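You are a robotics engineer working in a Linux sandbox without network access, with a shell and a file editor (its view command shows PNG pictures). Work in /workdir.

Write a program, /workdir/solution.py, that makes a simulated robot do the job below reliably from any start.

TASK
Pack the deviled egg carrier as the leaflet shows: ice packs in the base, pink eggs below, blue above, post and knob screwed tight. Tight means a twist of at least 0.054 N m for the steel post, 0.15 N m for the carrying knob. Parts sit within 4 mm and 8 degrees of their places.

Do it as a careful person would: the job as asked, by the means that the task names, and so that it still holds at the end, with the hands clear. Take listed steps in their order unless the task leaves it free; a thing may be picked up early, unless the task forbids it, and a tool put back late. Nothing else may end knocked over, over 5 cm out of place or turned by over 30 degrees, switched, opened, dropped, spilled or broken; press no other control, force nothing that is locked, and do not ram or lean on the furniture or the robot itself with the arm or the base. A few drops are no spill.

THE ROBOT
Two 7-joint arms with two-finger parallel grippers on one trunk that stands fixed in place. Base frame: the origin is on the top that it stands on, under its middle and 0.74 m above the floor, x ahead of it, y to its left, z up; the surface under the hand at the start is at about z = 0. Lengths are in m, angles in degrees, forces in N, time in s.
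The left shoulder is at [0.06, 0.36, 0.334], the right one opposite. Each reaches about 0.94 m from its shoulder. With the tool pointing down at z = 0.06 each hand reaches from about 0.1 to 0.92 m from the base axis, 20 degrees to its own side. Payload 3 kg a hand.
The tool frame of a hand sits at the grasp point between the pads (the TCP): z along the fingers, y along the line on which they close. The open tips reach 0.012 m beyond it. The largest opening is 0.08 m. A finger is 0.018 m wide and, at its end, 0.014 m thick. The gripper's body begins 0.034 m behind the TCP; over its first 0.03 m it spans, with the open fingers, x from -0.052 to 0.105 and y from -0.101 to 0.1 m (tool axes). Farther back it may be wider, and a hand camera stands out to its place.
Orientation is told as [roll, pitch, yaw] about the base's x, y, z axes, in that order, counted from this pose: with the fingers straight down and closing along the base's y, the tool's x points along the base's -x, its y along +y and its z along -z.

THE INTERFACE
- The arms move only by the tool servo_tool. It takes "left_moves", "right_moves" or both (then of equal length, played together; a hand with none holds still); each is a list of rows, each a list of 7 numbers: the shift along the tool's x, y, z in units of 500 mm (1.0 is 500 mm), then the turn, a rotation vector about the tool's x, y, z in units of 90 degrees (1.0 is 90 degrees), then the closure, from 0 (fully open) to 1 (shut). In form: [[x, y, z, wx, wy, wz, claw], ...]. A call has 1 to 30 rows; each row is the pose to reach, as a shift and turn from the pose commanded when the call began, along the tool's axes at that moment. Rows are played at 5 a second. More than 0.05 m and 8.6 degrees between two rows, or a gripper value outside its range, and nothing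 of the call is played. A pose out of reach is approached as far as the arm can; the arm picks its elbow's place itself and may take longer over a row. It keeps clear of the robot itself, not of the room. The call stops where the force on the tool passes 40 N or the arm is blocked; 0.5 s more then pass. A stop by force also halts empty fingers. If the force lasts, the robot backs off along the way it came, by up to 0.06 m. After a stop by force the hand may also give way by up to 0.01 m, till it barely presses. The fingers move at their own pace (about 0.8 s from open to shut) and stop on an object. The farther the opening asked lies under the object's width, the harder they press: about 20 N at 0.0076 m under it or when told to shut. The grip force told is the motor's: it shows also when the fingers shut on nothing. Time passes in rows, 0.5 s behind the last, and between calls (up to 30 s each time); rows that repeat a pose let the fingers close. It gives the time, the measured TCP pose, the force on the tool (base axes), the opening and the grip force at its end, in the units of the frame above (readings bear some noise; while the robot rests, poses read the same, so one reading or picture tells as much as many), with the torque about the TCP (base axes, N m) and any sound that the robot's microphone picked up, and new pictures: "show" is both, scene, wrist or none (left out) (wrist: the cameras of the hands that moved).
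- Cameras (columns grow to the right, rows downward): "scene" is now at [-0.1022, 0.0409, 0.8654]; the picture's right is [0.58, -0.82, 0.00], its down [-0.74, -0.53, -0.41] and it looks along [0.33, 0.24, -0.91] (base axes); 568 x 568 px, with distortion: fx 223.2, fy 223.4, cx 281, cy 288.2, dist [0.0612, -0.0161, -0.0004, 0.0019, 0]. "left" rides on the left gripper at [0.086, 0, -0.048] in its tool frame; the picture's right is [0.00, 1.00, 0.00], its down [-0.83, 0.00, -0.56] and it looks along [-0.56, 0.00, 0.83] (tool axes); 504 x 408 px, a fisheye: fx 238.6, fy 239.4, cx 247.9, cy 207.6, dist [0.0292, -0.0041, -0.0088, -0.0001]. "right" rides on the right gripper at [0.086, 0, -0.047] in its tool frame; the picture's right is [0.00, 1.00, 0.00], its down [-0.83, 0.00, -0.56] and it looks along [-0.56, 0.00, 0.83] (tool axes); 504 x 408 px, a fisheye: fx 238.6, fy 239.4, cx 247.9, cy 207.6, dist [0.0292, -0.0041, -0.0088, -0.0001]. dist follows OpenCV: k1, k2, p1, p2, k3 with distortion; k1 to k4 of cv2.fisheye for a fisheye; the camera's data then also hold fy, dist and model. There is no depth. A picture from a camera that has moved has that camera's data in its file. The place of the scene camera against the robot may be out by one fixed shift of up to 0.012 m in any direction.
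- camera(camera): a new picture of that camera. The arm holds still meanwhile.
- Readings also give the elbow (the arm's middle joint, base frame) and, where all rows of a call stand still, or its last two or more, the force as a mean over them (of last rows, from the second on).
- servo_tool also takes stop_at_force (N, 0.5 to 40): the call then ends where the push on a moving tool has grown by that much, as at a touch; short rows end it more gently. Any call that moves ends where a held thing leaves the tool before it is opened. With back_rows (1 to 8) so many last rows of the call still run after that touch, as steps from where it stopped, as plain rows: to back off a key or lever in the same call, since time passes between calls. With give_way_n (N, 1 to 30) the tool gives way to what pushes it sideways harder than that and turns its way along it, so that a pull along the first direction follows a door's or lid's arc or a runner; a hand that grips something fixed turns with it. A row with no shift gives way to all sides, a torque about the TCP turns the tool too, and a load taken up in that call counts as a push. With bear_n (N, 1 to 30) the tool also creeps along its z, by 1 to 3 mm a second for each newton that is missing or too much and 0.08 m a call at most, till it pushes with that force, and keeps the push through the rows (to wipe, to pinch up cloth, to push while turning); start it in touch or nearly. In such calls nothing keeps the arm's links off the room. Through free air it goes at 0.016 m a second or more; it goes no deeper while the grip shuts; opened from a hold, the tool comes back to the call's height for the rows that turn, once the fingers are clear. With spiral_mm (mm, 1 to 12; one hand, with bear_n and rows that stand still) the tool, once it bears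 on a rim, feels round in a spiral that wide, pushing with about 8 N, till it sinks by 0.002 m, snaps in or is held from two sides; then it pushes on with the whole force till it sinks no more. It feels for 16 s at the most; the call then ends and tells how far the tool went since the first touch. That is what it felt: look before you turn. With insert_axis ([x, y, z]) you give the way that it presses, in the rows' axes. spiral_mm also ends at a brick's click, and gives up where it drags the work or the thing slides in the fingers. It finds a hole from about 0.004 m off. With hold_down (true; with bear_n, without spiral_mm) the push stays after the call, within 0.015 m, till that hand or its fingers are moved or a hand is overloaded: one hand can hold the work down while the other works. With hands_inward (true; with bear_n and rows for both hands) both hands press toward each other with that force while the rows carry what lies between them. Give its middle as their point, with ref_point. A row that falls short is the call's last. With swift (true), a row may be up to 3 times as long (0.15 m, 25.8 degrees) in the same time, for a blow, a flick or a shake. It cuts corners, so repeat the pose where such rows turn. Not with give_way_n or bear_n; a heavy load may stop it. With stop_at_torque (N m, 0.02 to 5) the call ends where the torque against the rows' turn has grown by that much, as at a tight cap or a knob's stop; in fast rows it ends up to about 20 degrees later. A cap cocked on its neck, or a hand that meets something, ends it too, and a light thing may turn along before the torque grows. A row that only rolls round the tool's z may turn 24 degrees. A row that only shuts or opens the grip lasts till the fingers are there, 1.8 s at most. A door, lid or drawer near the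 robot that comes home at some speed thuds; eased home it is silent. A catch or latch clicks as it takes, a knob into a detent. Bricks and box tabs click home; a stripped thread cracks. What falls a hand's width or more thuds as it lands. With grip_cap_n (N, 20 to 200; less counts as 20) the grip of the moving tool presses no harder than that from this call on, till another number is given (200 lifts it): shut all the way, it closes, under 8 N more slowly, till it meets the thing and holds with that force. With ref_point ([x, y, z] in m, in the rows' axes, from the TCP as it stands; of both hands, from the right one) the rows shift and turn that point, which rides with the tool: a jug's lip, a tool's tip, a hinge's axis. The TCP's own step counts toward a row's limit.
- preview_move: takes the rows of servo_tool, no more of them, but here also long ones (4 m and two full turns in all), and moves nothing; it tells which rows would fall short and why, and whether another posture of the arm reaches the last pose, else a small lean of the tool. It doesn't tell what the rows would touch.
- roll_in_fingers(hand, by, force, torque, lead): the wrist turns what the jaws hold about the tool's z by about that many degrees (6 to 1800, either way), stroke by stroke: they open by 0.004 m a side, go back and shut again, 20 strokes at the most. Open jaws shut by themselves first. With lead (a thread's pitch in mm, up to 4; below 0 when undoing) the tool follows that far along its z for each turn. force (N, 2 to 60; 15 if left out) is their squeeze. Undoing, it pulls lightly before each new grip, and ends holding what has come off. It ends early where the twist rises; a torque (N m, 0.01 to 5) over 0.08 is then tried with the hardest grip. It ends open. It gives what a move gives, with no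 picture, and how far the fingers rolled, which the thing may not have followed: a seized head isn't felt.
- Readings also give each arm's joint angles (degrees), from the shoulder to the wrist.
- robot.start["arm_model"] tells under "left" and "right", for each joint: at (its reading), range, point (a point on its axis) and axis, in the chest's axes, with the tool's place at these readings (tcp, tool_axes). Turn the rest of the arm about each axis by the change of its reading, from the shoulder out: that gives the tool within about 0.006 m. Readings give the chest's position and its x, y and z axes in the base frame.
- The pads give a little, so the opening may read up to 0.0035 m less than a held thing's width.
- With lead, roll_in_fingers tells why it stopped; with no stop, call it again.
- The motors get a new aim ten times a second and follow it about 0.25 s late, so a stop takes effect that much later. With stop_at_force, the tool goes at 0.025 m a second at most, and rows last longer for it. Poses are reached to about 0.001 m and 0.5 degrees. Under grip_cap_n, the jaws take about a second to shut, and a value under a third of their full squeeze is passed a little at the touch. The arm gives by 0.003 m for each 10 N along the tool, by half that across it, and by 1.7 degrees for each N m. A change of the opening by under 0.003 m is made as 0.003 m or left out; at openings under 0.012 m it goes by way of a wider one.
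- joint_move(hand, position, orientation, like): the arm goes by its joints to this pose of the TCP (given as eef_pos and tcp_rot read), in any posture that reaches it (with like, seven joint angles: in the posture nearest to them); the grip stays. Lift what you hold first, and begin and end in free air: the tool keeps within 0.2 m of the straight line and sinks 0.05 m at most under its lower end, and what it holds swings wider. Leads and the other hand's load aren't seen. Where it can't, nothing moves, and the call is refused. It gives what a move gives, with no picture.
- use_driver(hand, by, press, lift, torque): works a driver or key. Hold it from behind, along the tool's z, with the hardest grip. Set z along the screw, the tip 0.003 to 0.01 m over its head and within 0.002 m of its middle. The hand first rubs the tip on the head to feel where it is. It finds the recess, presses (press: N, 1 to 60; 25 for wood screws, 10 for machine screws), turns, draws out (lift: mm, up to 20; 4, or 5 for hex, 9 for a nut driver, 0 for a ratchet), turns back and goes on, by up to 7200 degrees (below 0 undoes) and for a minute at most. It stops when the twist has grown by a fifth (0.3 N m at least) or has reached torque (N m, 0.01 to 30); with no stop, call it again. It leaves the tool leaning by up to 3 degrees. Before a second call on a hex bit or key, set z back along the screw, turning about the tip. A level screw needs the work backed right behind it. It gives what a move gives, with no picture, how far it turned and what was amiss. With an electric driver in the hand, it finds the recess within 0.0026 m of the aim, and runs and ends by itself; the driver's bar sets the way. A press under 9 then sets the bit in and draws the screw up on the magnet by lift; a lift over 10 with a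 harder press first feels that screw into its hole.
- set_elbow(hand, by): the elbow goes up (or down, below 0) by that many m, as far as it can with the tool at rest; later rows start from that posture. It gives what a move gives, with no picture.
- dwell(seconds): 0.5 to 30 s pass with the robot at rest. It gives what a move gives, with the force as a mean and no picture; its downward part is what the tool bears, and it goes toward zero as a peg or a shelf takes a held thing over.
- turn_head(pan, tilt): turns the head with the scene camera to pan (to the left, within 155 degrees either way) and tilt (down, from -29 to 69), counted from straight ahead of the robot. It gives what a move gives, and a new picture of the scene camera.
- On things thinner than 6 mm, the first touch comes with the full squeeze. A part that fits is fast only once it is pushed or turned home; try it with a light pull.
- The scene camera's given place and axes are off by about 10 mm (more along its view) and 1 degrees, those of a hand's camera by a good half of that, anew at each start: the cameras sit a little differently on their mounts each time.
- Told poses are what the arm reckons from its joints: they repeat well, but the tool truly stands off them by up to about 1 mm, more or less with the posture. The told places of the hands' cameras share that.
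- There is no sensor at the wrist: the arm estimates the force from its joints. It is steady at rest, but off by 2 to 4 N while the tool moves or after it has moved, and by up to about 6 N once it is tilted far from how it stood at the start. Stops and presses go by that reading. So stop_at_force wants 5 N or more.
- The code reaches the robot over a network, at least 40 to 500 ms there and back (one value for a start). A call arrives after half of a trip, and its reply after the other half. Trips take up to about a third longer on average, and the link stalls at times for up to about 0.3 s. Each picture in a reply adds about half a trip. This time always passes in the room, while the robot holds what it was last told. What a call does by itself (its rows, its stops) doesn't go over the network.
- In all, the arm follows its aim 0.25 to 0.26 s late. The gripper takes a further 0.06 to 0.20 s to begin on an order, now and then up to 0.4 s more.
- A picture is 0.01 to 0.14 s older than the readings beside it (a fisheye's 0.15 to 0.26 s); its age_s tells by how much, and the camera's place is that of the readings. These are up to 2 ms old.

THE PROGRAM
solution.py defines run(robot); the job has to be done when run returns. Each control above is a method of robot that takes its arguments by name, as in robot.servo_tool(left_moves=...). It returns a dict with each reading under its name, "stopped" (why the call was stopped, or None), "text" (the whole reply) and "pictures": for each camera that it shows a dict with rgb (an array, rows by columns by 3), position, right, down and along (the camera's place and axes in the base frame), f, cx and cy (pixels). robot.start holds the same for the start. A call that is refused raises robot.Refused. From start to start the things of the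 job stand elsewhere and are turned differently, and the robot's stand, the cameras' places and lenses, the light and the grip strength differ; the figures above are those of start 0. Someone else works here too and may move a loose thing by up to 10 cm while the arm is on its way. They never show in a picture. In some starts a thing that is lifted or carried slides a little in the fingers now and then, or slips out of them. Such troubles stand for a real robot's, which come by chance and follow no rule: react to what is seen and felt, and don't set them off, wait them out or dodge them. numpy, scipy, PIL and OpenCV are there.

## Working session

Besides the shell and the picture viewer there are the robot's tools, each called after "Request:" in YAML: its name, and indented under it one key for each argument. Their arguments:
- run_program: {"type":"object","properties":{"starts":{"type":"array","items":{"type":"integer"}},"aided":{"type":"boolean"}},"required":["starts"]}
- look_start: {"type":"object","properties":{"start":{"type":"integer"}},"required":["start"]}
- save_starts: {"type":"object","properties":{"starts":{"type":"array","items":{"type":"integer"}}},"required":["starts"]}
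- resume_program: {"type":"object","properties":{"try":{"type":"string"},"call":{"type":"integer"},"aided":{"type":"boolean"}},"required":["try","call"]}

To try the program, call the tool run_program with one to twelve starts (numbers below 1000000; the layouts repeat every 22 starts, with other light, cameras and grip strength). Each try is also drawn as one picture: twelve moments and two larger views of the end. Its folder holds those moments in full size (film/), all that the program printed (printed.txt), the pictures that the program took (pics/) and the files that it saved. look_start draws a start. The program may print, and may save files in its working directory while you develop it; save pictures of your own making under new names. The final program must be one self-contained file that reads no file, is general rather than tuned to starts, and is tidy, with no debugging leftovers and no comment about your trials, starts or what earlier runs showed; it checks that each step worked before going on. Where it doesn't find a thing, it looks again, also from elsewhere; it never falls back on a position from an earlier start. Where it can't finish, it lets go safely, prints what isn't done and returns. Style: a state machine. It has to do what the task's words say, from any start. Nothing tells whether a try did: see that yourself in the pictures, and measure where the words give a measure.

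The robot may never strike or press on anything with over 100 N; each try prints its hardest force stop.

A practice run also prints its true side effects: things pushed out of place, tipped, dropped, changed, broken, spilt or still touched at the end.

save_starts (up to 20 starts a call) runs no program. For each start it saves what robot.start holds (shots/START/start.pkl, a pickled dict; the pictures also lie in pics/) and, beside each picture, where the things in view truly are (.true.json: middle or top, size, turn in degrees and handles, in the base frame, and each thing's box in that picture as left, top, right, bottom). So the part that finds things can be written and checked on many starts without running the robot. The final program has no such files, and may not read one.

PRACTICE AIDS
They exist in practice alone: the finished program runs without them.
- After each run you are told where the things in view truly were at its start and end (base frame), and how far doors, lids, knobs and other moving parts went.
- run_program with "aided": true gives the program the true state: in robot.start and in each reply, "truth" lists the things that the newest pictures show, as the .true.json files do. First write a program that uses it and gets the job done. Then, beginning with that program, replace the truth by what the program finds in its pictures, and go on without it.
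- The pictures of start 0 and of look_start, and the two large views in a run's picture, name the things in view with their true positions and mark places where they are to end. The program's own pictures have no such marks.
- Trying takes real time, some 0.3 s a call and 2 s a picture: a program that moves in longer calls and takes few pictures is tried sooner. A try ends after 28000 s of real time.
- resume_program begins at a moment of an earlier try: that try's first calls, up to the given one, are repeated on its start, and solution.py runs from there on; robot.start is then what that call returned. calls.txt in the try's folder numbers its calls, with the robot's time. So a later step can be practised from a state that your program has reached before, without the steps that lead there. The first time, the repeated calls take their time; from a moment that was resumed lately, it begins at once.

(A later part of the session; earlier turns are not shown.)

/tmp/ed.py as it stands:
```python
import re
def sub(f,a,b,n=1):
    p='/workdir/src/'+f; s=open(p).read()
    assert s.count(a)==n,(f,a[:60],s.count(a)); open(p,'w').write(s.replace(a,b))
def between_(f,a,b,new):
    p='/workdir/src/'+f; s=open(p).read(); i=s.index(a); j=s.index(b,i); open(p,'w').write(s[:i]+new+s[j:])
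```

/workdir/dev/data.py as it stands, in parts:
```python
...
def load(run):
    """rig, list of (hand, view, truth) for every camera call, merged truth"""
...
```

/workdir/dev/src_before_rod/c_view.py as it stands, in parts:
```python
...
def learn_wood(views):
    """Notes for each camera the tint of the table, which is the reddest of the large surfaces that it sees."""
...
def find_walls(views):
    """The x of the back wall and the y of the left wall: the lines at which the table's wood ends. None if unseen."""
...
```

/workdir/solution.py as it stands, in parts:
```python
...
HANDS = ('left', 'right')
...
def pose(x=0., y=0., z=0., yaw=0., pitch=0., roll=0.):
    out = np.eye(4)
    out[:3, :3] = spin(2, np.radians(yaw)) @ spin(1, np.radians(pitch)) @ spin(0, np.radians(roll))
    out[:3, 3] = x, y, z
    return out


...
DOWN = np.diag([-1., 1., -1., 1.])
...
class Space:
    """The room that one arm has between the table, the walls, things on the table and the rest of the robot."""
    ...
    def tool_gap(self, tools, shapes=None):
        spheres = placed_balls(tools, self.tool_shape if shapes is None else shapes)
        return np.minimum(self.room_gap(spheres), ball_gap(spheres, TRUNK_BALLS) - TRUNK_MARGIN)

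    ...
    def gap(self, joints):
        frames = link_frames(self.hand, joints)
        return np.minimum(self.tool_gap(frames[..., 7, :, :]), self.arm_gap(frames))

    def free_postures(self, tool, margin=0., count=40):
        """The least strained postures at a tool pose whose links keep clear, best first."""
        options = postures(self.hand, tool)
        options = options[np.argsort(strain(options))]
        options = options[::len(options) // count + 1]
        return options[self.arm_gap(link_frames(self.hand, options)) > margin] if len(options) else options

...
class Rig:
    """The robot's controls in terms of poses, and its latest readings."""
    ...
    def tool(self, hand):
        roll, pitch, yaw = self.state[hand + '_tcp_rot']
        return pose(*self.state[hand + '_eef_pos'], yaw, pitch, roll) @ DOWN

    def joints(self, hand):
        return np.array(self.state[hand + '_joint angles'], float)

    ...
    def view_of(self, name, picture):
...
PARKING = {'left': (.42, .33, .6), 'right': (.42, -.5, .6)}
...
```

```bash
cd /workdir; cat src/i_steps.py src/j_work.py
```

```text
# ---------------------------------------------------------------------------------------------------------------------
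# The leaflet's steps, and where on the table to do them
# ---------------------------------------------------------------------------------------------------------------------

@dataclass(frozen=True, eq=False)
class Step:
    name: str
    kind: Kind
    guide: int          # the part of the stack, counted from the base, on which its seats are given
    seats: tuple        # the poses on that part at which it may be at home
    drop: np.ndarray    # its pose, from the seat, when it is let go
    rise: float         # from how far above that it is lowered
    slack: float        # how far short of that it may stop and still be let go
    square: tuple = ()  # the tool's axes that have to be square to its upright


def egg_steps(kind, tray):
    return [Step(kind.name, kind, tray, (pose(x, y, .003),), pose(z=.003), .045, .004)
            for x, y in itertools.product((.039, -.039), (.036, -.036))]


LOWER_TRAY, UPPER_TRAY, LID = 3, 9, 14
PACK_STEP = Step('ice pack', PACK, 0, (pose(0, .034, .006), pose(0, -.034, .006, 180)),
                 pose(0, .0018, .0039, roll=15), .05, .007, (1,))
STEPS = [PACK_STEP, PACK_STEP,
         Step('lower tray', TRAY, 0, (pose(z=.028),), SAME, .045, .009),
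         *egg_steps(PINK, LOWER_TRAY),
         Step('post', POST, LOWER_TRAY, (pose(z=-.008),), pose(z=.004), .062, .005),
         Step('upper tray', TRAY, 0, (pose(z=.07),), pose(z=.002), .09, .064),
         *egg_steps(BLUE, UPPER_TRAY),
         Step('cover', COVER, 0, (pose(z=.024),), SAME, .135, .013),
         Step('knob', KNOB, LID, (pose(z=.107),), pose(z=.008), .035, .005, (0, 1))]


TOLERANCE = .004
# How far a part may be from its seat: sideways, in height, turned and tilted. Ice packs are pressed home later,
# and the upper tray is turned square later.
LEEWAY = {PACK: (.012, .016, 10, 30), TRAY: (TOLERANCE, TOLERANCE, 180, 4), COVER: (TOLERANCE, TOLERANCE, 8, 4),
          PINK: (TOLERANCE, TOLERANCE, 8, 8), BLUE: (TOLERANCE, TOLERANCE, 8, 8)}


def next_step(table):
    return STEPS[len(table.stack) - 1] if 0 < len(table.stack) <= len(STEPS) else None


def free_seats(step, table):
    seats = [table.stack[step.guide].frame @ seat for seat in step.seats]
    packs = [thing for thing in table.stack if thing.kind is PACK and step.kind is PACK]
    return [seat for seat in seats if all(apart(pack.frame, seat) >= .02 for pack in packs)]


def nearest_seat(thing, step, table):
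    return min(free_seats(step, table), key=lambda seat: apart(seat, thing.frame))


def astray(thing, table):
    """Whether a loose thing lies on the carrier or on another part."""
    return apart(thing.frame, table.base.frame) < .07 or thing.frame[2, 3] > table.level_at(thing.frame) + .008


def sits(thing, step, table, strict):
    """Whether a thing lies on its seat; if strict, with a quarter of the leeway to spare."""
    off = np.linalg.inv(nearest_seat(thing, step, table)) @ thing.frame
    errors = np.hypot(*off[:2, 3]), abs(off[2, 3]), abs(wrapped(yaw_of(off), 180)), tilt_of(off)
    leeway = np.multiply(LEEWAY.get(thing.kind, 0), .75 if strict else 1)
    return not toppled(off) and bool(np.all(errors < leeway))


def goal_of(step, table):
    frames = [seat @ step.drop @ turn for seat in free_seats(step, table) for turn in like_turns(step.kind)]
    return Goal(frames, step.rise, table.stack[:1] if step.kind is PACK else (), step.square)


def room_at(frames, boxes):
    """How far the carrier would stand from any of some boxes, at each of some poses."""
    points = carried(frames, table_grid(np.linspace(-.079, .079, 9), np.linspace(-.071, .071, 9)).reshape(-1, 3))
    return plan_distance(points[:, :, None], np.array(boxes))[0].min((1, 2))


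def work_places(table):
    """Poses at which the arms can pack the carrier with the tool upright, once small things are cleared; best first."""
    base = table.base.frame
    xs, ys = np.arange(.15, table.walls[0] - .25, .01), np.arange(-.2, table.walls[1] - .2, .01)
    places = table_grid(xs, ys).reshape(-1, 3)
    places = np.vstack([base[:3, 3], places[np.linalg.norm(places - base[:3, 3], axis=1) < .25]])
    frames = np.tile(pose(yaw=90 * round(yaw_of(base) / 90)), (len(places), 1, 1))
    frames[0], frames[1:, :3, 3] = base, places[1:]
    uneasy = np.array([unease(hand, places) for hand in HANDS])
    costs = np.linalg.norm(places - places[0], axis=1) + 40 * uneasy.min(0)
    costs[1:] += 1
    near = [each for each in table.clutter if np.hypot(*(each[:2] - base[:2, 3])) < .4]
    room = room_at(frames, ROBOT_FEET + table.stands + near)
    costs[room < np.where(np.arange(len(room)), .035, .025)] = np.inf
    for thing in table.loose:
        room = room_at(frames, boxes_of(thing.kind, thing.frame))
        room[0] += .02 * (room[0] > -.008)
        if thing.kind in SMALL_PARTS:
            costs += (room < .006) * (3. if thing.kind is TRAY else .7) + 10 * (.025 - room).clip(0, .019)
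        else:
            costs[room < (.004 if thing.kind is BOARD else .05)] = np.inf
        far = np.array([[np.linalg.norm((thing.frame[:3, 3] - SHOULDER[hand])[:2]) > .74] for hand in HANDS])
        costs += .5 * np.maximum(far, (uneasy / .06).clip(0, 1)).min(0)
    return [frames[i] for i in np.argsort(costs)[:30] if costs[i] < np.inf]


def making_room(planner, joints):
    """The next move that gets the base to a good place to work at, or None if there is nothing to gain.

    Things that lie on that place, or that the packed carrier would shut in, are set aside first.
    """
    table = planner.table
    for place in work_places(table)[::6]:
        room, moved = [carrier_box(place)], apart(place, table.base.frame) > 0
        for thing in [thing for thing in table.loose if thing.kind in SMALL_PARTS]:
            gap = room_at(place[None], boxes_of(thing.kind, thing.frame))[0]
            in_the_way = moved and gap < .006
            if in_the_way or (gap < .06 and easiest(planner.takes(thing, room))[1] > 3):
                plan = planner.setting_aside(thing, place, joints)
                if plan:
                    return plan
                if in_the_way:
                    break
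        else:
            if not moved:
                return None
            plan = planner.direct(table.base, Goal([place, place @ HALF_TURN], .045), planner.takes(table.base), joints)
            if plan:
                return plan
    return None


def moves_for(step, goal, planner, joints):
    """Plans that get a step on, or None for each kind that does not; the most wanted first."""
    table = planner.table
    things = [thing for thing in table.lying(step.kind) if thing.kind is POST or not toppled(thing.frame)]
    yield from (planner.righting(thing, joints) for thing in table.lying(step.kind) if thing not in things)
    strays = [thing for thing in things if astray(thing, table)]
    for pack in strays if step.kind is PACK else ():
        way = (nearest_seat(pack, step, table) - pack.frame)[:3, 3] * (1, 1, 0)
        slid = Thing(PACK, shifted(pack.frame, way))
        if np.linalg.norm(way) < .03 and sits(slid, step, table, strict=True):
            yield planner.dragging(pack, [slid.frame], joints)
    if strays:
        yield planner.toward(strays, goal, joints)
    if step.kind is PACK:
        yield from (planner.dragging(pack, planner.roomier(pack), joints) for pack in strays)
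    if len(table.stack) == LOWER_TRAY:
        yield making_room(planner, joints)
    yield planner.toward([thing for thing in things if thing not in strays], goal, joints)
    if step.kind is PACK:
        yield from (planner.dragging(pack, planner.roomier(pack), joints) for pack in things if pack not in strays)
        yield making_room(planner, joints)


def next_move(planner, joints):
    """The next move of the job, and the step that it completes, if any."""
    step = next_step(planner.table)
    goal = goal_of(step, planner.table)
    plan = first_of(moves_for(step, goal, planner, joints))
    return plan, step if plan and plan.goal is goal else None


# ---------------------------------------------------------------------------------------------------------------------
# Going about, looking and handling
# ---------------------------------------------------------------------------------------------------------------------

PARKING = {'left': (.42, .33, .6), 'right': (.42, -.5, .6)}
# The survey's views: x, share of the way across an arm's strip of the table, turn, lean and distance of the camera.
SURVEY = ((.2, 1, 0, 32, .4), (.42, 1, -70, 15, .36), (.36, .5, -150, 15, .4),
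          (.2, 0, -60, 30, .38), (.42, 0, 70, 15, .36), (.5, .5, 0, 0, .36))
# Changes to a view that is out of reach, the least first: x, y, turn, lean, distance.
VIEW_CHANGES = np.array(sorted(
    itertools.product((0, .05, .1), (0, -.05, -.1), (0, 25, -25, 50, -50), (0, -12, 12), (0, .05)),
    key=lambda change: np.abs(change) @ (20, 20, 1 / 25, 1 / 12, 20)))
BLANKET = .14
EGG_SQUEEZES = (.003, .003, .003, .004, .005)
SEATED = .0018
IN_HAND = np.array([.003, .0015, .003, .005, .06, .04])
TIPS = [pose(pitch=pitch) for pitch in (0, 4, -4)]
ROUND_ABOUT = [radius * np.array([np.cos(turn), np.sin(turn), 0]) for radius, phase in ((.0011, 0), (.0022, 30))
               for turn in np.radians(np.array([0, 180, 60, 240, 120, 300]) + phase)]


@dataclass(frozen=True)
class Sway:
    """How a part that has caught on an edge is moved about till it drops."""
    sizes: tuple   # along its length, across it, and turned
    cycles: tuple  # how often each of these goes to and fro in one round
    force: float


SWAYS = {PACK: Sway((.0022, .0012, 0), (1, 4, 0), 7), TRAY: Sway((.002, .002, 1.5), (3, 4, 2), 3),
         COVER: Sway((.0004, .0004, 2.5), (4, 5, 1), 3)}


class Worker:
    """The skills that the steps of the job are made of."""

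    def __init__(self, robot):
        self.rig = Rig(robot)
        self.table = self.planner = None
        self.parked = {}
        self.plan = self.taken_at = None  # the move at hand, and where its thing was gripped while that is held
        self.rounds = 0

    # Going about -----------------------------------------------------------------------------------------------------

    def free_space(self, hand, blanket=False):
        """The room for an empty hand. Under a blanket, all of the table counts as taken."""
        walls = self.table.walls
        boxes = [box(pose(.45, .3), .35, 1.2, BLANKET),
                 box(pose(walls[0] - .1, .3), .1, 1.2, BLANKET, slope=STAND_SLOPE)]
        return Space(hand, walls, self.table.boxes() + (boxes if blanket or not self.table.stack else []),
                     self.rig.joints(OTHER[hand]), self.rig.opening(hand))

    def loaded_space(self):
        plan = self.plan
        return self.planner.loaded_space(plan.hand, plan.thing, np.linalg.inv(plan.grip.tool), plan.grip.width)

    def travel(self, hand, joints, space):
        if np.abs(self.rig.joints(hand) - joints).max() < 2:
            return
        way = space.low_route(self.rig.joints(hand), joints)
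        if way is None:
            raise Setback(f'the {hand} arm finds no free way')
        for stop in way:
            self.rig.swing(hand, stop)

    def park(self, hand):
        if np.abs(self.rig.joints(hand) - self.parked[hand]).max() > 8:
            self.travel(hand, self.parked[hand], self.free_space(hand))

    def reach(self, hand, joints, opening):
        self.park(OTHER[hand])
        if abs(self.rig.opening(hand) - opening) > .002:
            self.rig.set_opening(hand, opening)
        self.travel(hand, joints, self.free_space(hand))

    # Looking ---------------------------------------------------------------------------------------------------------

    def view_from(self, space, target, heading, lean, distance, changes=VIEW_CHANGES):
        """A view of a point from about that side, in a list; or none if the arm does not get there."""
        rig, hand = self.rig, space.hand
        for dx, dy, more_turn, more_lean, farther in changes:
            tool = rig.aim(hand, target + (dx, dy, 0), heading + more_turn, lean + more_lean, distance + farther)
            options = space.free_postures(tool, .01) if space.tool_gap(tool[None])[0] > .01 else []
            options = [joints for joints in options if strain(joints) < 1.6]
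            if options:
                best = min(options, key=lambda each: strain(each) + np.abs(each - rig.joints(hand)).max() / 200)
                with contextlib.suppress(Setback):
                    self.travel(hand, best, space)
                    return [rig.look(hand)]
        return []

    def look_round(self):
        """Views of the whole table from above. Each round takes them from other sides."""
        views, (shift, swerve) = [], ((0, 0), (-.05, 60), (.05, -60))[self.rounds % 3]
        self.rounds += 1
        for hand, near, far, side in (('left', .2, self.table.walls[1] - .22, 1), ('right', .1, -.24, -1)):
            self.park(OTHER[hand])
            if self.table.stack and self.rig.tool(hand)[2, 3] < BLANKET + .03:
                self.park(hand)
            space = self.free_space(hand, blanket=True)
            for x, share, turn, lean, distance in SURVEY:
                target = np.array([x + shift, near + share * (far - near), 0])
                heading = np.degrees(np.arctan2(*(target - SHOULDER[hand])[1::-1])) + side * turn + swerve
                views += self.view_from(space, target, heading, lean, distance)
        return views

    def circle(self, hand, frame, lean=-18, distance=.3, count=2):
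        """Close views of a box-like thing from beyond its corners, opposite ones first."""
        self.park(OTHER[hand])
        if self.rig.opening(hand) < .06:
            self.rig.set_opening(hand, .07)
        space, views = self.free_space(hand), []
        facing = yaw_of(self.rig.tool(hand) @ DOWN)
        heading = facing + wrapped(yaw_of(frame) + 45 - facing, 90)
        changes = VIEW_CHANGES[~VIEW_CHANGES[:, :2].any(1)] * (1, 1, .4, .6, 1)
        for turn in (0, 180, 90, 270):
            if len(views) < count:
                views += self.view_from(space, frame[:3, 3] + (0, 0, .03), heading + turn, lean, distance, changes)
        return views

    def inspect(self, thing, views):
        """Takes note of how a part that seems toppled lies, from close views round it and some earlier ones."""
        middle = thing.frame @ pose(z=thing.kind.tiers[0][2] / 2)
        lowest = carried(thing.frame, thing.kind.outlines[0][0])[:, 2].min()
        close = self.circle(handier(middle), middle, lean=-5, distance=.19, count=4)
        if thing.kind is POST:
            thing.frame = pin_lying_post(level(middle @ pose(pitch=-90), 0.), views + close)[0]
        else:
            thing.frame = pin_dropped(thing.kind, level(middle, max(lowest, 0.)), views + close)[0]

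    def look_for(self, thing, views, doubt=FLAT, turns=(SAME,)):
        """Takes note of where some views show a thing, and gives the change from where it was thought to be."""
        frame = sighted(thing, views, self.table, doubt, turns=turns)
        if frame is None:
            raise Trouble(f'the {thing.kind.name} is not where it was')
        return self.table.note(thing, frame)

    def in_hand(self, view):
        """The held thing's pose in the tool's frame, or None if a view does not show it there.

        The grip tells that pose better than the camera does, least of all a height, so only a clear slip counts.
        """
        plan, tool, kind = self.plan, self.rig.tool(self.plan.hand), self.plan.thing.kind
        gripped = tool @ np.linalg.inv(plan.grip.tool)
        self.table.note(plan.thing, gripped)
        pivot = pose(*plan.grip.tool[:3, 3], yaw_of(plan.grip.tool @ pose(yaw=90)) - 90)
        doubt = IN_HAND * (1, 1, 1, 1, 1, 1 if kind.turns else .001)
        turns = TIPS if kind in (TRAY, COVER) else [SAME]
        held = sighted(plan.thing, [view], self.table, doubt, pivot, turns)
        if held is not None and abs((np.linalg.inv(gripped @ pivot) @ held @ pivot)[2, 3]) < .005:
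            held = sighted(plan.thing, [view], self.table, doubt * (1, 1, .1, 1, 1, 1), pivot, turns)
        if held is None:
            return None
        slipped = np.linalg.norm(((held - gripped) @ pivot)[:3, 3]) > .003 or turn_between(held, gripped) > 3.2
        return np.linalg.inv(tool) @ (held if slipped and kind is not POST else gripped)

    # Handling --------------------------------------------------------------------------------------------------------

    def feel_to(self, hand, tool):
        """Moves the tool to a pose or till it touches something, and gives how far it stayed from that pose.

        The arm's own friction can pass for a touch, so a stop only counts once a further try gets no nearer.
        """
        left = np.linalg.norm((self.rig.tool(hand) - tool)[:3, 3])
        for attempt in range(4):
            near = between(tool, self.rig.tool(hand), [min(1., .006 / max(left, 1e-6))])[0]
            stopped = self.rig.slide(hand, [near, tool], step=(.015, .0021), stop_at_force=TOUCH)
            left, before = np.linalg.norm((self.rig.tool(hand) - tool)[:3, 3]), left
            if not stopped or left < .002 or (attempt and left > before - .001):
                break
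        return left

    def approach(self, hand, tool):
        self.rig.glide(hand, tool @ pose(z=-.035))
        if self.feel_to(hand, tool) > .004:
            raise (Trouble if self.rig.state['stopped'] else Setback)('the fingers did not get down to the grip')

    def grip(self, hand, thing, width):
        """Closes the fingers: firmly on a hard thing, and on an egg only till they press lightly."""
        if thing.kind in EGGS:
            held = any(self.pinch(hand, width - squeeze) for squeeze in EGG_SQUEEZES)
        else:
            self.rig.set_opening(hand, 0.)
            held = abs(self.rig.opening(hand) - width) < .004
        if not held:
            raise Trouble(f'the fingers did not close on the {thing.kind.name}')

    def pinch(self, hand, opening):
        """Closes the fingers in one go from free air and lets them come to rest. Tells if they press on something."""
        rig = self.rig
        if rig.opening(hand) < opening + .008:
            rig.set_opening(hand, opening + .013)
        rig.set_opening(hand, opening)
        readings = [rig.opening(hand)]
        while len(readings) < 3 or (np.ptp(readings[-3:]) > .0005 and len(readings) < 9):
            rig.call('dwell', seconds=.5)
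            readings.append(rig.opening(hand))
        rig.asked[hand] = min(opening, rig.opening(hand) + .0005)
        return rig.opening(hand) < opening + .0008 and rig.pinching(hand)

    def check_hold(self):
        rig, plan = self.rig, self.plan
        if plan.thing.kind in EGGS:
            held = rig.pinching(plan.hand) or self.in_hand(rig.look(plan.hand)) is not None
        else:
            held = abs(rig.opening(plan.hand) - plan.grip.width) < .004
        if not held:
            self.taken_at = None
            raise Trouble(f'the {plan.thing.kind.name} has slipped out of the fingers')

    def lift(self, height):
        """Lifts the held thing straight up. If the arm falls short of that, it also backs out the way it came."""
        rig, hand = self.rig, self.plan.hand
        top = shifted(rig.tool(hand), (0, 0, height))
        for _ in range(2):
            stopped = rig.slide(hand, [top], step=.01)
            self.check_hold()
            if not stopped:
                break
        else:
            raise Trouble(f'the lift was stopped: {stopped}')
        if rig.tool(hand)[2, 3] < top[2, 3] - .012:
            rig.slide(hand, [rig.tool(hand) @ pose(z=-.04)], step=.01)

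    def lower(self, tool, rise, slack):
        """Lowers the held thing till the tool is at a pose.

        A close-fitting thing that catches is tried round about, and then as if it had tipped in the fingers.
        """
        rig, hand, thing = self.rig, self.plan.hand, self.plan.thing
        fitted = thing.kind not in (*EGGS, PACK)
        for tip in TIPS if fitted else [SAME]:
            here = rig.tool(hand)
            clear = shifted(here, (0, 0, max(tool[2, 3] + rise - here[2, 3], 0)))
            rig.slide(hand, [clear, shifted(tool @ tip, (0, 0, rise))])
            for offset in [np.zeros(3)] + ROUND_ABOUT * fitted:
                if offset.any():
                    above = shifted(rig.tool(hand), (0, 0, .004))
                    rig.slide(hand, [above, shifted(tool @ tip, offset + (0, 0, above[2, 3] - tool[2, 3]))])
                self.feel_to(hand, shifted(tool @ tip, offset - (0, 0, .003 * fitted)))
                if rig.tool(hand)[2, 3] - tool[2, 3] < slack:
                    return
                self.check_hold()
        raise Trouble(f'the {thing.kind.name} does not go down into its place')

    def slot_in(self, tool, frame, rise, slack):
        """Lowers an ice pack to a pose between its tight brackets, which then settle its place.

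        Its long end goes down first and is pushed against its bracket; then the pack is levelled and its lower edge
        pushed against the inner brackets. The light base gives way to what is too much.
        """
        length = frame[:3, 0] * -np.sign(self.plan.grip.tool[0, 3])
        inward = np.append(frame[:2, 2], 0) / np.hypot(*frame[:2, 2])
        end = frame[:3, 3] + PACK.tiers[0][0] * length
        dip = np.eye(4)
        dip[:3, :3] = Rotation.from_rotvec(np.cross((0, 0, 1), length) * np.radians(4)).as_matrix()
        dipped = shifted(dip @ shifted(tool, -end), end + (0, 0, .0012))
        self.lower(shifted(dipped, -.003 * length), rise, slack)
        way = [shifted(dipped, .0035 * length), shifted(tool, .0028 * length + (0, 0, .0008)),
               shifted(tool, .0028 * length + .0038 * inward + (0, 0, .0008))]
        self.rig.slide(self.plan.hand, [stop for stop in way for _ in range(3)], step=.002, stop_at_force=2 * TOUCH)

    def work_in(self, hand, kind, frame, height):
        """Bears down on a part at a pose and sways it ever more till it drops. Tells if the tool sank to a height."""
        rig, middle, sway = self.rig, self.rig.tool(hand), SWAYS[kind]
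        phases = np.linspace(0, 2 * np.pi, 28)[1:, None] * sway.cycles
        for scale in (1, 2, 3.2):
            middle[2, 3] = rig.tool(hand)[2, 3]
            pivot = pose(*middle[:3, 3], yaw_of(frame))
            way = [pivot @ pose(x, y, 0, yaw) @ np.linalg.inv(pivot) @ middle
                   for x, y, yaw in scale * np.sin(phases) * sway.sizes]
            rig.slide(hand, way + [middle] * 2, bear_n=sway.force, insert_axis=(-middle[2, :3]).tolist())
            if rig.tool(hand)[2, 3] - height < SEATED:
                return True
        return False

    def turn(self, hand, degrees, **options):
        """Turns what the fingers hold clockwise about the tool's axis."""
        self.rig.slide(hand, [self.rig.tool(hand) @ pose(yaw=degrees)], **options)

    def let_go(self, hand, opening):
        self.rig.set_opening(hand, opening)
        self.taken_at = None
        tool = self.rig.tool(hand)
        self.rig.slide(hand, [tool @ pose(z=-.03)], step=.01)
        self.rig.glide(hand, tool @ pose(z=-HOVER))

    def put_back(self):
        """Lowers the held thing where it was taken, as far as it goes, and lets it go."""
        rig, plan, tool = self.rig, self.plan, self.taken_at
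        hand, handling = plan.hand, HANDLING[plan.thing.kind]
        self.check_hold()
        for landing in (plan.put, plan.take):
            here, clear = rig.tool(hand), tool_at(hand, landing.raised)
            if apart(here, clear) < .02 and here[2, 3] < clear[2, 3] - .005:
                rig.slide(hand, [shifted(here, (0, 0, clear[2, 3] - here[2, 3]))], step=.01)
        self.travel(hand, plan.take.raised, self.loaded_space())
        with contextlib.suppress(Trouble):
            self.lower(tool, handling.rise, .008)
        self.table.note(plan.thing, tool @ np.linalg.inv(plan.grip.tool))
        self.let_go(hand, plan.grip.width + handling.release)

    def set_down(self):
        """Lowers the held thing straight down till it touches something, and lets it go there."""
        hand = self.plan.hand
        tool = self.rig.tool(hand)
        self.feel_to(hand, shifted(tool, (0, 0, min(self.taken_at[2, 3] - tool[2, 3], 0))))
        self.let_go(hand, self.plan.grip.width + HANDLING[self.plan.thing.kind].release)

    def draw_back(self):
        """Opens and raises a hand that is down among the things."""
        rig = self.rig
        for hand in HANDS:
            if self.free_space(hand).tool_gap(rig.tool(hand)[None])[0] < TRAVEL_MARGIN:
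                rig.set_opening(hand, rig.opening(hand) + .01)
                rig.slide(hand, [rig.tool(hand) @ pose(z=-.04)], stop_at_force=2 * TOUCH)
```

```bash
cd /workdir; cat src/e_find.py
```

```text
# ---------------------------------------------------------------------------------------------------------------------
# Finding things in pictures
# ---------------------------------------------------------------------------------------------------------------------

CELL = .003
EDGE_WEIGHT = .5
BARE = .55
PLAIN = .04
STAND_WIDTH = .42
STAND_SLOPE = 1.4
CLUTTER_HEIGHT = .08
SPREAD = .55

# How far a pose may be off: metres along the thing's x, y, z and radians about them.
FLAT = np.array([.02, .02, .0005, 1e-4, 1e-4, .5])
FREE = np.array([.02, .02, .01, .3, .3, .5])
# An egg lies flat, or leans to either side on an edge.
EGG_LEANS = [pose(z=.016, roll=roll) @ pose(z=-.016) for roll in (0, 30, -30)]


def outline(view, points, count=64):
    """Points spread round the outline of a convex piece as a view sees it, and the outward direction in the picture."""
    ways = points - view.place
    axes = np.linalg.svd(ways.mean(0)[None])[2]
    seen = ways @ axes.T
    flat = seen[:, 1:] / np.abs(seen[:, :1]).clip(1e-3)
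    ring = cv2.convexHull(np.float32(flat * 1000), returnPoints=False)[:, 0]
    corners = points[np.append(ring, ring[0])]
    unit = (corners - view.place) / np.linalg.norm(corners - view.place, axis=1, keepdims=True)
    run = np.append(0, np.cumsum(np.linalg.norm(np.diff(unit, axis=0), axis=1))) * view.focal[0]
    stops = np.linspace(0, run[-1], int(np.clip(run[-1] / 3, 10, count)), endpoint=False)
    behind, here, ahead = (np.column_stack([np.interp(stops + by, run[:-1], column, period=run[-1])
                                            for column in corners[:-1].T]) for by in (-1, 0, 1))
    along = view.project(ahead) - view.project(behind)
    outward = along[:, ::-1] * (1, -1) / np.linalg.norm(along, axis=1, keepdims=True).clip(1e-9)
    return here, outward * np.sign((outward * (view.project(here) - view.project(points.mean(0)))).sum())


def edges(view, image, points, outward, reach):
    """Across each outline point, the offset in pixels at which a look ends (NaN if nowhere), and if it is in view."""
    offsets = np.arange(-reach - 3, reach + 3.1, .5)
    pixels = view.project(points)[:, None] + offsets[:, None] * outward[:, None]
    values, seen = view.sample(image, None, pixels)
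    seen = seen[:, np.abs(offsets) < 3.1].all(1)
    drop = np.minimum(values[:, :-12], values[:, 3:-9]) - np.maximum(values[:, 9:-3], values[:, 12:])
    slope = values[:, 5:-7] - values[:, 7:-5]
    best = np.argmax((drop.clip(None, .8) + .5 * slope.clip(0, 1)) * np.exp(-.5 * (offsets[6:-6] / reach) ** 2), axis=1)
    rows = np.arange(len(points))
    colours = view.sample(view.rgb, None, pixels)[0].astype(float)
    change = np.linalg.norm(colours[:, 2:] - colours[:, :-2], axis=-1)
    window = best[:, None] + np.arange(1, 10)
    weights = change[rows[:, None], window] ** 3 + 1e-9
    found = (offsets[window + 1] * weights).sum(1) / weights.sum(1)
    return np.where(seen & (drop[rows, best] > .3), found, np.nan), seen


def nudged(frame, by):
    step = np.eye(4)
    step[:3, :3], step[:3, 3] = cv2.Rodrigues(by[3:])[0], by[:3]
    return frame @ step


def marks_of(pieces, frame, views, reach, hidden=None):
    """The edges that lie near a thing's outlines, view by view; and how many outline points are in view.

    Pieces of the same look show no edge where they overlap.
    """
    marks, in_view = [], 0
    for view, (corners, look, roughness) in itertools.product(views, pieces):
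        points, outward = outline(view, carried(frame, corners))
        offsets, seen = edges(view, view.likeness(look), points, outward, reach)
        if hidden is not None:
            seen &= ~hidden(view, points)
        for other in [piece[0] for piece in pieces if piece[1] == look and piece[0] is not corners]:
            hull = cv2.convexHull(np.float32(view.project(carried(frame, other))))
            seen &= [cv2.pointPolygonTest(hull, pixel, True) < -.5 for pixel in view.project(points).tolist()]
        used = seen & ~np.isnan(offsets)
        in_view += int(seen.sum())
        slack = np.hypot(1, roughness * view.focal[0] / np.linalg.norm(points.mean(0) - view.place))
        aims, outward = ((view.project(points) * outward).sum(1) + offsets) / slack, outward / slack
        marks.append((view, carried(np.linalg.inv(frame), points[used]), outward[used], aims[used]))
    return marks, in_view


def misses(marks, frame):
    """By how many pixels a thing's outlines miss those edges if it has a given pose."""
    return np.concatenate([(view.project(carried(frame, own)) * outward).sum(1) - aims
                           for view, own, outward, aims in marks] + [[]])


def fit(pieces, guess, views, doubt, reaches=(8, 5, 3, 2), hidden=None):
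    """Moves a guessed pose till its outlines lie on the edges in the pictures.

    Gives the pose, the share of the outline in view that agrees with it, and how many outline points were in view.
    """
    by = np.zeros(6)
    for reach in reaches:
        marks, in_view = marks_of(pieces, nudged(guess, by), views, reach, hidden)
        miss = misses(marks, nudged(guess, by))
        slopes = np.column_stack([(misses(marks, nudged(guess, by + step)) - miss) / 1e-5 for step in np.eye(6) * 1e-5])
        step = np.zeros(6)
        for tolerance in np.geomspace(reach, reach / 4, 5):
            weighted = slopes.T / (1 + ((miss + slopes @ step) / tolerance) ** 2) ** 2 / 4
            step = -np.linalg.solve(weighted @ slopes + np.diag(doubt ** -2), weighted @ miss + by / doubt ** 2)
        by = by + step
    frame = nudged(guess, by)
    return frame, float((np.abs(misses(marks, frame)) < 1.2).sum() / max(in_view, 1)), in_view


def shared_details(views):
    """For details that two views show: the numbers of both views, and the sight lines in their cameras' axes."""
    sift = cv2.SIFT_create(nfeatures=1200, contrastThreshold=.012, enable_precise_upscale=True)
    details, pairs = [], []
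    for view in views:
        grey = cv2.normalize(view.tint[..., 2].clip(2.5, None), None, 0, 255, cv2.NORM_MINMAX, cv2.CV_8U)
        points, codes = sift.detectAndCompute(grey, cv2.erode(view.clear, np.ones((7, 7))))
        details.append((view.sight(cv2.KeyPoint_convert(points)), codes, np.array([point.size for point in points])))
    for a, b in itertools.combinations(range(len(views)), 2):
        for best, second in cv2.BFMatcher().knnMatch(details[a][1], details[b][1], k=2):
            if best.distance < .75 * second.distance and details[a][2][best.queryIdx] < 9:
                pairs.append((a, b, *details[a][0][best.queryIdx], *details[b][0][best.trainIdx]))
    return np.array(pairs).reshape(-1, 8)


def calibrate(views, pairs, things=()):
    """Finds how the hand cameras truly sit: so that the sight lines to shared details meet.

    That leaves their height open. It is settled by things that stand on the table, whose places are refined as well.
    """
    cameras = list({view.camera: None for view in views})
    a, b = pairs[:, :2].T.astype(int)

    def unpacked(values):
        fixes, slips = values[:6 * len(cameras)].reshape(-1, 6), values[6 * len(cameras):].reshape(-1, 3)
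        for view in views:
            view.camera.fix = fixes[cameras.index(view.camera)]
            view.aim()
        return [level(thing.frame, 0.) @ pose(x, y, 0, 1000 * turn) for thing, (x, y, turn) in zip(things, slips)]

    def all_misses(values):
        frames = unpacked(values)
        places, axes = np.array([view.place for view in views]), np.array([view.axes for view in views])
        first, second = np.einsum('nij,nj->ni', axes[a], pairs[:, 2:5]), np.einsum('nij,nj->ni', axes[b], pairs[:, 5:])
        span = places[b] - places[a]
        scale = np.sqrt((np.cross(first, span) ** 2 + np.cross(second, span) ** 2).sum(1) + 1e-12)
        return np.concatenate([(np.cross(first, second) * span).sum(1) / scale * views[0].focal[0], values * 10]
                              + [EDGE_WEIGHT * misses(each, frame) for each, frame in zip(marks, frames)])

    values = np.concatenate([camera.fix for camera in cameras] + [np.zeros(3 * len(things))])
    for tolerance in (1, .5, .3) if things else (4, 2, 1, .5, .3):
        marks = [marks_of(thing.kind.outlines[:1], frame, views_of(views, frame, 12), 1.5 + 2 * tolerance)[0]
                 for thing, frame in zip(things, unpacked(values))]
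        values = least_squares(all_misses, values, loss='cauchy', f_scale=tolerance, x_scale=.01, ftol=1e-4).x
    for thing, frame in zip(things, unpacked(values)):
        thing.frame = frame


def views_of(views, frame, count=6):
    """The nearest views that have a place in clear sight."""
    point = frame[None, :3, 3] + (0, 0, .01)
    views = [view for view in views if view.sample(view.clear, point)[1][0]]
    return sorted(views, key=lambda view: np.linalg.norm(view.place - point))[:count]


def from_above(views, look, xs, ys, height):
    """How like a look each cell of a level plane is, as a mean over the views; and whether any view sees it."""
    grid = table_grid(xs, ys, height)
    total, weight = np.zeros((2, len(xs), len(ys)), np.float32)
    for view in views:
        values, seen = view.sample(view.likeness(look), grid)
        if look == 'pale':
            on_wood = seen * view.sample(view.likeness('wood yolk'), grid)[0]
            usual = cv2.blur(values * on_wood, (99, 99)) / (cv2.blur(on_wood, (99, 99)) + 1e-6)
            values = ((values - usual) * on_wood).clip(-.5, 1.2)
        nearness = seen * ((view.place[2] - height) / ((grid - view.place) ** 2).sum(-1)) ** 2
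        total += values * nearness
        weight += nearness
    return total / (weight + 1e-9), weight > 0


def candidates(kind, views, xs, ys, count, floor=0.):
    """The likeliest poses of a kind of thing at some height, by how well its mark fits the views from above."""
    height, half_x, half_y, corner, band, look = kind.mark
    image, seen = from_above(views, look, xs, ys, floor + height)
    span = np.arange(-(size := int((np.hypot(half_x, half_y) + .02) / CELL)), size + 1) * CELL
    yaws = np.arange(0, 360 / kind.turns, 10 if half_x > .03 else 22.5) if kind.turns and corner < half_x else [0.]
    scores = []
    for yaw in yaws:
        rim = plan_distance(table_grid(span, span), np.array(box(pose(yaw=yaw), half_x, half_y, 0, corner)))[0]
        inside, around = (rim < 0) & (rim > -band), (rim > .003) & (rim < .016)
        scores.append(cv2.filter2D(image, -1, inside / inside.sum() - around / around.sum()))
    best, score = np.argmax(scores, 0), np.max(scores, 0) * seen
    found = []
    while len(found) < count and score.max() > .22:
        i, j = np.unravel_index(np.argmax(score), score.shape)
        found.append((pose(xs[i], ys[j], floor, yaws[best[i, j]]), score[i, j]))
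        cv2.circle(score, (int(j), int(i)), int(max(1.6 * half_y, .03) / CELL), 0, -1)
    return found


def pin_down(kind, guess, views, doubt):
    """A thing's pose from a rough place, with its turn still open; and how well the pictures agree."""
    views = views_of(views, guess)
    if not views:
        return guess, 0.
    round_mark = kind.mark[3] == kind.mark[1]
    yaws = [0] if kind.turns != 2 or kind in (PACK, BOARD) else np.arange(0, 180, 22.5) if round_mark else (0, 90)
    best = guess, 0.
    for lean in EGG_LEANS if kind in EGGS else [SAME]:
        if best[1] < .6:
            trials = [fit(kind.outlines, guess @ pose(yaw=yaw) @ lean, views[:4], doubt, (7, 5, 3)) for yaw in yaws]
            best = max([best] + trials, key=lambda trial: trial[1])
    return fit(kind.outlines, best[0], views, doubt, (5, 3, 2, 2))[:2]


def wrong_side_up(kind, frame, views):
    """Whether the pattern that a part has on one face shows better on the opposite face of a pose."""
    def pattern(frame):
        line, side = SIGNS[kind]
        points, ripples = carried(frame, line), []
        for view in views:
            way = view.place - points.mean(0)
            if side * way @ frame[:3, 2] > .3 * np.linalg.norm(way):
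                shade = view.sample(view.tint, points)[0][:, 2]
                ripples.append(np.std(shade - cv2.blur(shade[None], (11, 1))[0]))
        return np.median(ripples) if ripples else PLAIN
    return kind in SIGNS and pattern(frame @ pose(z=kind.tiers[0][2], pitch=180)) > pattern(frame)


def pin_toppled(fall, guess, views):
    """The pose of a part that lies toppled in one way, and how well the pictures agree. It shows one colour only."""
    kind, rest, doubt = fall.kind, fall.rest(), FREE * (1, 1, 1, .3, .3, 1)
    rest = shifted(rest, -rest[:3] @ (0, 0, kind.tiers[0][2] / 2, 1) * (1, 1, 0))
    pieces = [(carried(rest, points), look, roughness) for points, look, roughness in fall.outlines]
    yaws = [0] if kind is PACK or tilt_of(rest) < 1 else range(0, 360, 30)
    trials = [fit(pieces, guess @ pose(yaw=yaw), views[:4], doubt, (7, 5, 3)) for yaw in yaws]
    rough = max(trials, key=lambda trial: trial[1] - wrong_side_up(kind, trial[0] @ rest, views) / 3)[0]
    frame, agreement, _ = fit(pieces, rough, views, doubt, (5, 3, 2, 2))
    middle = carried(frame, np.array([[0, 0, .02]]))
    plain = np.median([view.sample(view.likeness(pieces[0][1]), middle)[0] for view in views]) > .6
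    return frame @ rest, agreement * plain


def freedom(kind):
    """The doubt for a thing that may lean. Outlines hardly tell an ice pack's roll, or any tilt of the knob."""
    return FREE * (1, 1, 1, .1 if kind in (PACK, KNOB) else 1, .1 if kind is KNOB else 1, 1)


def pin_dropped(kind, guess, views):
    """The pose of a part that may lean or, if that fits clearly better, lie toppled; and how well it agrees."""
    near = views_of(views, guess)
    trials = [pin_down(kind, guess, views, freedom(kind))]
    trials += [pin_toppled(fall, guess, near) for fall in FALLS if fall.kind is kind and near]
    return max(trials, key=lambda trial: trial[1] - toppled(trial[0]) / 10 - wrong_side_up(kind, trial[0], near) / 3)


def pin_lying_post(guess, views):
    """The pose of a post that lies along a level pose's x, and how well its shaft stands out from both sides.

    Its ends are told apart by the steps in colour at its unlike threads.
    """
    views, xs, steps, ridges = views_of(views, guess, 4), np.arange(-.11, .1101, .001), [], []
    if not views:
        return guess, 0.
    axis = fit(ROD.outlines, guess, views, FLAT * (.01, 1, 1, 1, 1, 1), (9, 7, 5, 3, 2))[0] @ pose(z=.006)
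    strip = table_grid(xs, np.array([-.002, 0, .002, -.011, -.009, .009, .011]), .005)
    for view in views:
        _, side, up = (view.place - axis[:3, 3]) @ axis[:3, :3]
        points = carried(axis @ pose(roll=np.degrees(np.arctan2(-side, up))), strip)
        tint, seen = view.sample(view.tint * np.float32((3, 3, 1)), points)
        change = np.linalg.norm(np.gradient(tint, axis=0), axis=-1)
        steps.append((change[:, :3].mean(1) - change[:, 3:].mean(1)).clip(0, .25) * seen.all(1))
        contrast = np.linalg.norm(tint[:, 3:] - tint[:, 1:2], axis=-1).min(1)
        ridges.append((contrast / .4).clip(0, 1) * view.sample(view.likeness('cool'), points)[0][:, 1] * seen.all(1))
    steps, ridge = cv2.GaussianBlur(np.mean(steps, 0)[None], (0, 0), 1)[0], np.mean(ridges, 0)
    trials = []
    for foot, way in itertools.product(xs, (1, -1)):
        shaft = np.interp(foot + way * np.linspace(*POST_STEPS[1:3]), xs, ridge, 0, 0).mean()
        trials.append((shaft + np.interp(foot + way * POST_STEPS, xs, steps, 0, 0).sum(), shaft, foot, way))
    _, shaft, foot, way = max(trials)
    return axis @ pose(foot, yaw=90 - 90 * way, pitch=90), shaft


def find(kind, views, xs, ys, count, taken, base=None):
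    """Up to count things of a kind that lie on the table outside the boxes that are taken, the surest first.

    The job's things lie together, so a likeness far from the carrier's base counts for less.
    """
    found = []
    for guess, score in candidates(kind, views, xs, ys, count + 8):
        others = np.array(taken + [each for _, frame in found for each in boxes_of(kind, frame)])
        if plan_distance(guess[:3, 3], others)[0].min() > .004:
            frame, agreement = pin_down(kind, guess, views, FREE if kind in EGGS else FLAT)
            agreement -= max(apart(frame, base.frame) - SPREAD, 0) if base else 0
            if agreement > .45 and apart(frame, guess) < .015:
                found.append((agreement + score / 3, frame))
    return [frame for _, frame in sorted(found, key=lambda each: -each[0])[:count]]


def find_stands(views, walls):
    """The leaflets' sloping stands along the back wall, as wedges."""
    xs, ys = np.arange(walls[0] - .25, walls[0] - .06, CELL), np.arange(-.9, walls[1] - .01, CELL)
    wood = from_above(views, 'wood', xs, ys, 0.)[0]
    covered = np.percentile(wood[xs > walls[0] - .185], 85, axis=0) < BARE
    covered = np.concatenate([[0], cv2.medianBlur(np.uint8(covered)[None], 9)[0], [0]])
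    stands = []
    for first, last in np.flatnonzero(np.diff(covered)).reshape(-1, 2):
        if (last - first) * CELL > STAND_WIDTH / 2:
            bare = wood[xs < walls[0] - .13, max(first, last - int(STAND_WIDTH / CELL)):last] > BARE
            feet = xs[np.argmax(np.cumsum(bare - .3, 0), 0)]
            depth = walls[0] - (np.median(feet[feet > xs[0]]) if (feet > xs[0]).any() else xs[0])
            stands.append(box(pose(walls[0] - depth / 2, ys[last - 3] - STAND_WIDTH / 2), depth / 2,
                              STAND_WIDTH / 2 + .008, STAND_SLOPE * depth / 2, slope=STAND_SLOPE))
    return stands


def find_clutter(views, walls, known):
    """Tiles that cover whatever else stands on the table or is not seen. By the back wall, that may be a stand."""
    xs, ys = np.arange(.09, walls[0] - .04, .01), np.arange(-.7, walls[1] - .03, .01)
    from_known = plan_distance(table_grid(xs, ys)[:, :, None], np.array(known))[0].min(-1)
    filled = (from_above(views, 'wood', xs, ys, 0.)[0] < BARE) & (from_known > .015)
    filled = cv2.morphologyEx(np.uint8(filled), cv2.MORPH_OPEN, np.ones((3, 3)))
    tiles = filled[:len(xs) // 3 * 3, :len(ys) // 3 * 3].reshape(len(xs) // 3, 3, -1, 3).sum((1, 3))
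    tops = (STAND_SLOPE * (xs[:, None] - walls[0] + .23) * (from_known > .1)).clip(CLUTTER_HEIGHT)
    return [box(pose(xs[i], ys[j]), .022, .022, tops[i, j], .01) for i, j in np.argwhere(tiles > 1) * 3 + 1]
```

```bash
cd /workdir; cat dev/mkworld.py dev/t_stuck.py dev/t_wall.py dev/ed.py | head -150; cat runs/061_start1227/pics/000_scene.json | head -40; ls runs/061_start1151/pics | tail -130 | grep png | tr '\n' ' '
```

```text
import sys; sys.path.insert(0,'/workdir/dev')
from data import *
os.makedirs('/workdir/worlds',exist_ok=True)
for run in sys.argv[1:] or RUNS:
    rig,S,C,T=ready(run); t0=time.time(); tb=Table(find_walls(S)); miss=take_stock(S,tb)
    pickle.dump(dict(walls=tb.walls,stands=tb.stands,clutter=tb.clutter,things=[(t.kind.name,t.frame) for t in tb.stack+tb.loose]),open(f'/workdir/worlds/{run.split("start")[1]}.pkl','wb'))
    print(run,[k.name for k in miss],round(time.time()-t0,1),[round(tilt_of(t.frame)) for t in tb.loose if tilt_of(t.frame)>1])
import sys; sys.path.insert(0,'/workdir/dev')
from t_job import *
def cases():
    for n in range(22):
        for n,loose,stack,i in pickle.load(open(f'/workdir/worlds/stuck{n}.pkl','rb')):
            tb=world(n); tb.loose=[Thing(BYNAME[k],F) for k,F in loose]; tb.stack=[Thing(BYNAME[k],F) for k,F in stack]; yield n,tb,tb.loose[i]
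if __name__=='__main__':
    ims=[]
    for k,(n,tb,th) in enumerate(cases()):
        im=picture(tb,boxes_of(th.kind,th.frame)); xs,ys=np.arange(0,tb.walls[0],CELL),np.arange(-.35,tb.walls[1],CELL)
        r,c=int((xs[-1]-th.frame[0,3])/CELL),int((ys[-1]-th.frame[1,3])/CELL)
        im=np.pad(im,((75,75),(75,75),(0,0)))[r:r+150,c:c+150].copy(); cv2.putText(im,f'{k} w{n} {th.kind.name[:5]}',(2,12),0,.4,(0,255,0)); ims.append(np.pad(im,((1,1),(1,1),(0,0))))
    sheet(ims,cols=10); print(len(ims))
import sys; sys.path.insert(0,'/workdir/dev')
from mod import *
for s in range(22):
    r=start_of(s); B=np.vstack([whole_arm(h,r[h+'_joint angles']) for h in HANDS]+[TRUNK_BALLS])+(0,0,0,.008)
    V=[View(r['pictures'][c],Camera(),B) for c in('scene','left','right')]
    learn_wood(V); W=find_walls(V)
    g=[Space(h,W,[],r[OTHER[h]+'_joint angles']).gap(np.array([r[h+'_joint angles']]))[0] for h in HANDS]
    print(s,W,[find_walls([v]) for v in V],np.array(r['left_eef_pos']),np.array(r['right_eef_pos']),np.array(g))
def sub(p,a,b):
    p='/workdir/src/'+p; s=open(p).read(); assert s.count(a)==1,(p,s.count(a),a); open(p,'w').write(s.replace(a,b))
def swap(p,start,end,new):
    p='/workdir/src/'+p; s=open(p).read(); a=s.index(start); b=s.index(end,a) if end else len(s); open(p,'w').write(s[:a]+new+s[b:])
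{"position": [-0.0913, 0.0, 0.864], "right": [-0.0006, -1.0, 0.0], "down": [-0.9206, 0.0005, -0.3905], "along": [0.3905, -0.0002, -0.9206], "f": 231.2, "cx": 281.0, "cy": 288.2, "fy": 231.4, "dist": [0.0612, -0.0161, -0.0004, 0.0019, 0], "model": "radial", "age_s": 0.047}355_left.png 359_left.png 361_left.png 363_left.png 365_left.png 367_left.png 369_left.png 372_right.png 374_right.png 376_right.png 379_right.png 381_right.png 383_right.png 386_left.png 388_left.png 390_left.png 393_left.png 396_left.png 398_left.png 400_left.png 402_left.png 404_left.png 406_left.png 410_right.png 412_right.png 415_right.png 417_right.png 419_right.png 421_right.png 424_left.png 426_left.png 428_left.png 431_left.png 434_left.png 436_left.png 438_left.png 441_left.png 443_left.png 445_left.png 448_right.png 450_right.png 452_right.png 455_right.png 457_right.png 459_right.png 462_left.png 464_left.png 466_left.png 468_left.png 472_left.png 474_left.png 476_left.png 478_left.png 480_left.png 482_left.png 485_right.png 487_right.png 489_right.png 491_right.png 493_right.png 495_right.png 499_left.png 501_left.png 503_left.png 505_left.png 
```

Request:
save_starts:
  starts: [1227,1151]

```text
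shots/1227: start.pkl, pics/000_scene.true.json, pics/000_right.true.json, pics/000_left.true.json
shots/1151: start.pkl, pics/000_scene.true.json, pics/000_right.true.json, pics/000_left.true.json
```

```bash
cd /workdir; cat > dev/t_1227.py <<'E'
import sys,pickle,time; sys.path.insert(0,'/workdir')
from solution import *
np.set_printoptions(precision=3,suppress=True,linewidth=170)
class Rb: pass
for s in sys.argv[1:]:
    rb=Rb(); rb.start=pickle.load(open(f'shots/{s}/start.pkl','rb'))
    rig=Rig(rb); V=[rig.view_of(h,rig.state['pictures'][h]) for h in HANDS]
    learn_wood(V); W=find_walls(V); print(s,'walls',W,[find_walls([v]) for v in V], 'with scene',find_walls(V+[rig.view_of('scene',rig.state['pictures']['scene'])]))
    for h in HANDS: print(h,rig.tool(h)[:3,3],rig.joints(h))
    if W is not None:
        for h in HANDS:
            sp=Space(h,W-.012,[]); print(h,'park gap',sp.tool_gap((pose(*PARKING[h])@DOWN)[None]), len(sp.free_postures(pose(*PARKING[h])@DOWN,.01)), 'start gap',sp.gap(rig.joints(h)[None]))
E
python3 dev/t_1227.py 1227 1151; sed -n '/^def find_walls/,$p' src/c_view.py; grep -n "def learn_wood" -A14 src/c_view.py
```

```text
def find_walls(views):
    """The x of the back wall and the y of the left wall: the lines at which the table's wood ends. None if unseen."""
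    lines = np.arange(0, 1.1, .003), np.arange(-.6, 1.4, .003)
    support = [np.zeros(len(line)) for line in lines]
    for view in views:
        tint, seen = view.sample(view.tint, table_grid(*lines))
        red = cv2.blur(tint[..., 0] - view.camera.wood[0], (3, 3))
        for axis in (0, 1):
            inner, outer = np.roll(red, 3, axis), np.roll(red, -3, axis)
            wood = seen & (np.abs(red) < .09)
            ends = np.roll(wood, 3, axis) & np.roll(wood, 8, axis) & np.roll(seen, -3, axis) & (inner - outer > .08)
            beyond = np.roll(wood, -12, axis)
            support[axis] += ((inner - outer).clip(0, .2) / .2 * ends - 2 * beyond).sum(1 - axis)
    support = [np.convolve(counts, np.ones(3) / 3, 'same') for counts in support]
    if min(counts.max() for counts in support) < 12:
        return None
    return np.array([line[np.argmax(counts)] for line, counts in zip(lines, support)])
110:def learn_wood(views):
111-    """Notes for each camera the tint of the table, which is the reddest of the large surfaces that it sees."""
112-    grid = table_grid(np.arange(.05, .7, .01), np.arange(-.4, .9, .01))
113-    for camera in {view.camera for view in views}:
114-        samples = [view.sample(view.tint, grid) for view in views if view.camera is camera]
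115-        tints = np.vstack([tint[seen] for tint, seen in samples] + [np.zeros((1, 3))])
116-        low, high = np.percentile(tints[:, 0], (65, 90))
117-        camera.wood = np.median(tints[(tints[:, 0] >= low) & (tints[:, 0] <= high)], 0)
118-
119-
120-def find_walls(views):
121-    """The x of the back wall and the y of the left wall: the lines at which the table's wood ends. None if unseen."""
122-    lines = np.arange(0, 1.1, .003), np.arange(-.6, 1.4, .003)
123-    support = [np.zeros(len(line)) for line in lines]
124-    for view in views:
Traceback (most recent call last):
  File "/workdir/dev/t_1227.py", line 8, in <module>
    learn_wood(V); W=find_walls(V); print(s,'walls',W,[find_walls([v]) for v in V], 'with scene',find_walls(V+[rig.view_of('scene',rig.state['pictures']['scene'])]))
                                                                                                 ~~~~~~~~~~^^^^^^^^^^^^^^^^^^^^^^^^^^^^^^^^^^^^^^^^^^^^^^^^^^^^^^^^^
  File "/workdir/solution.py", line 510, in find_walls
    red = cv2.blur(tint[..., 0] - view.camera.wood[0], (3, 3))
                                  ~~~~~~~~~~~~~~~~^^^
TypeError: 'NoneType' object is not subscriptable
```

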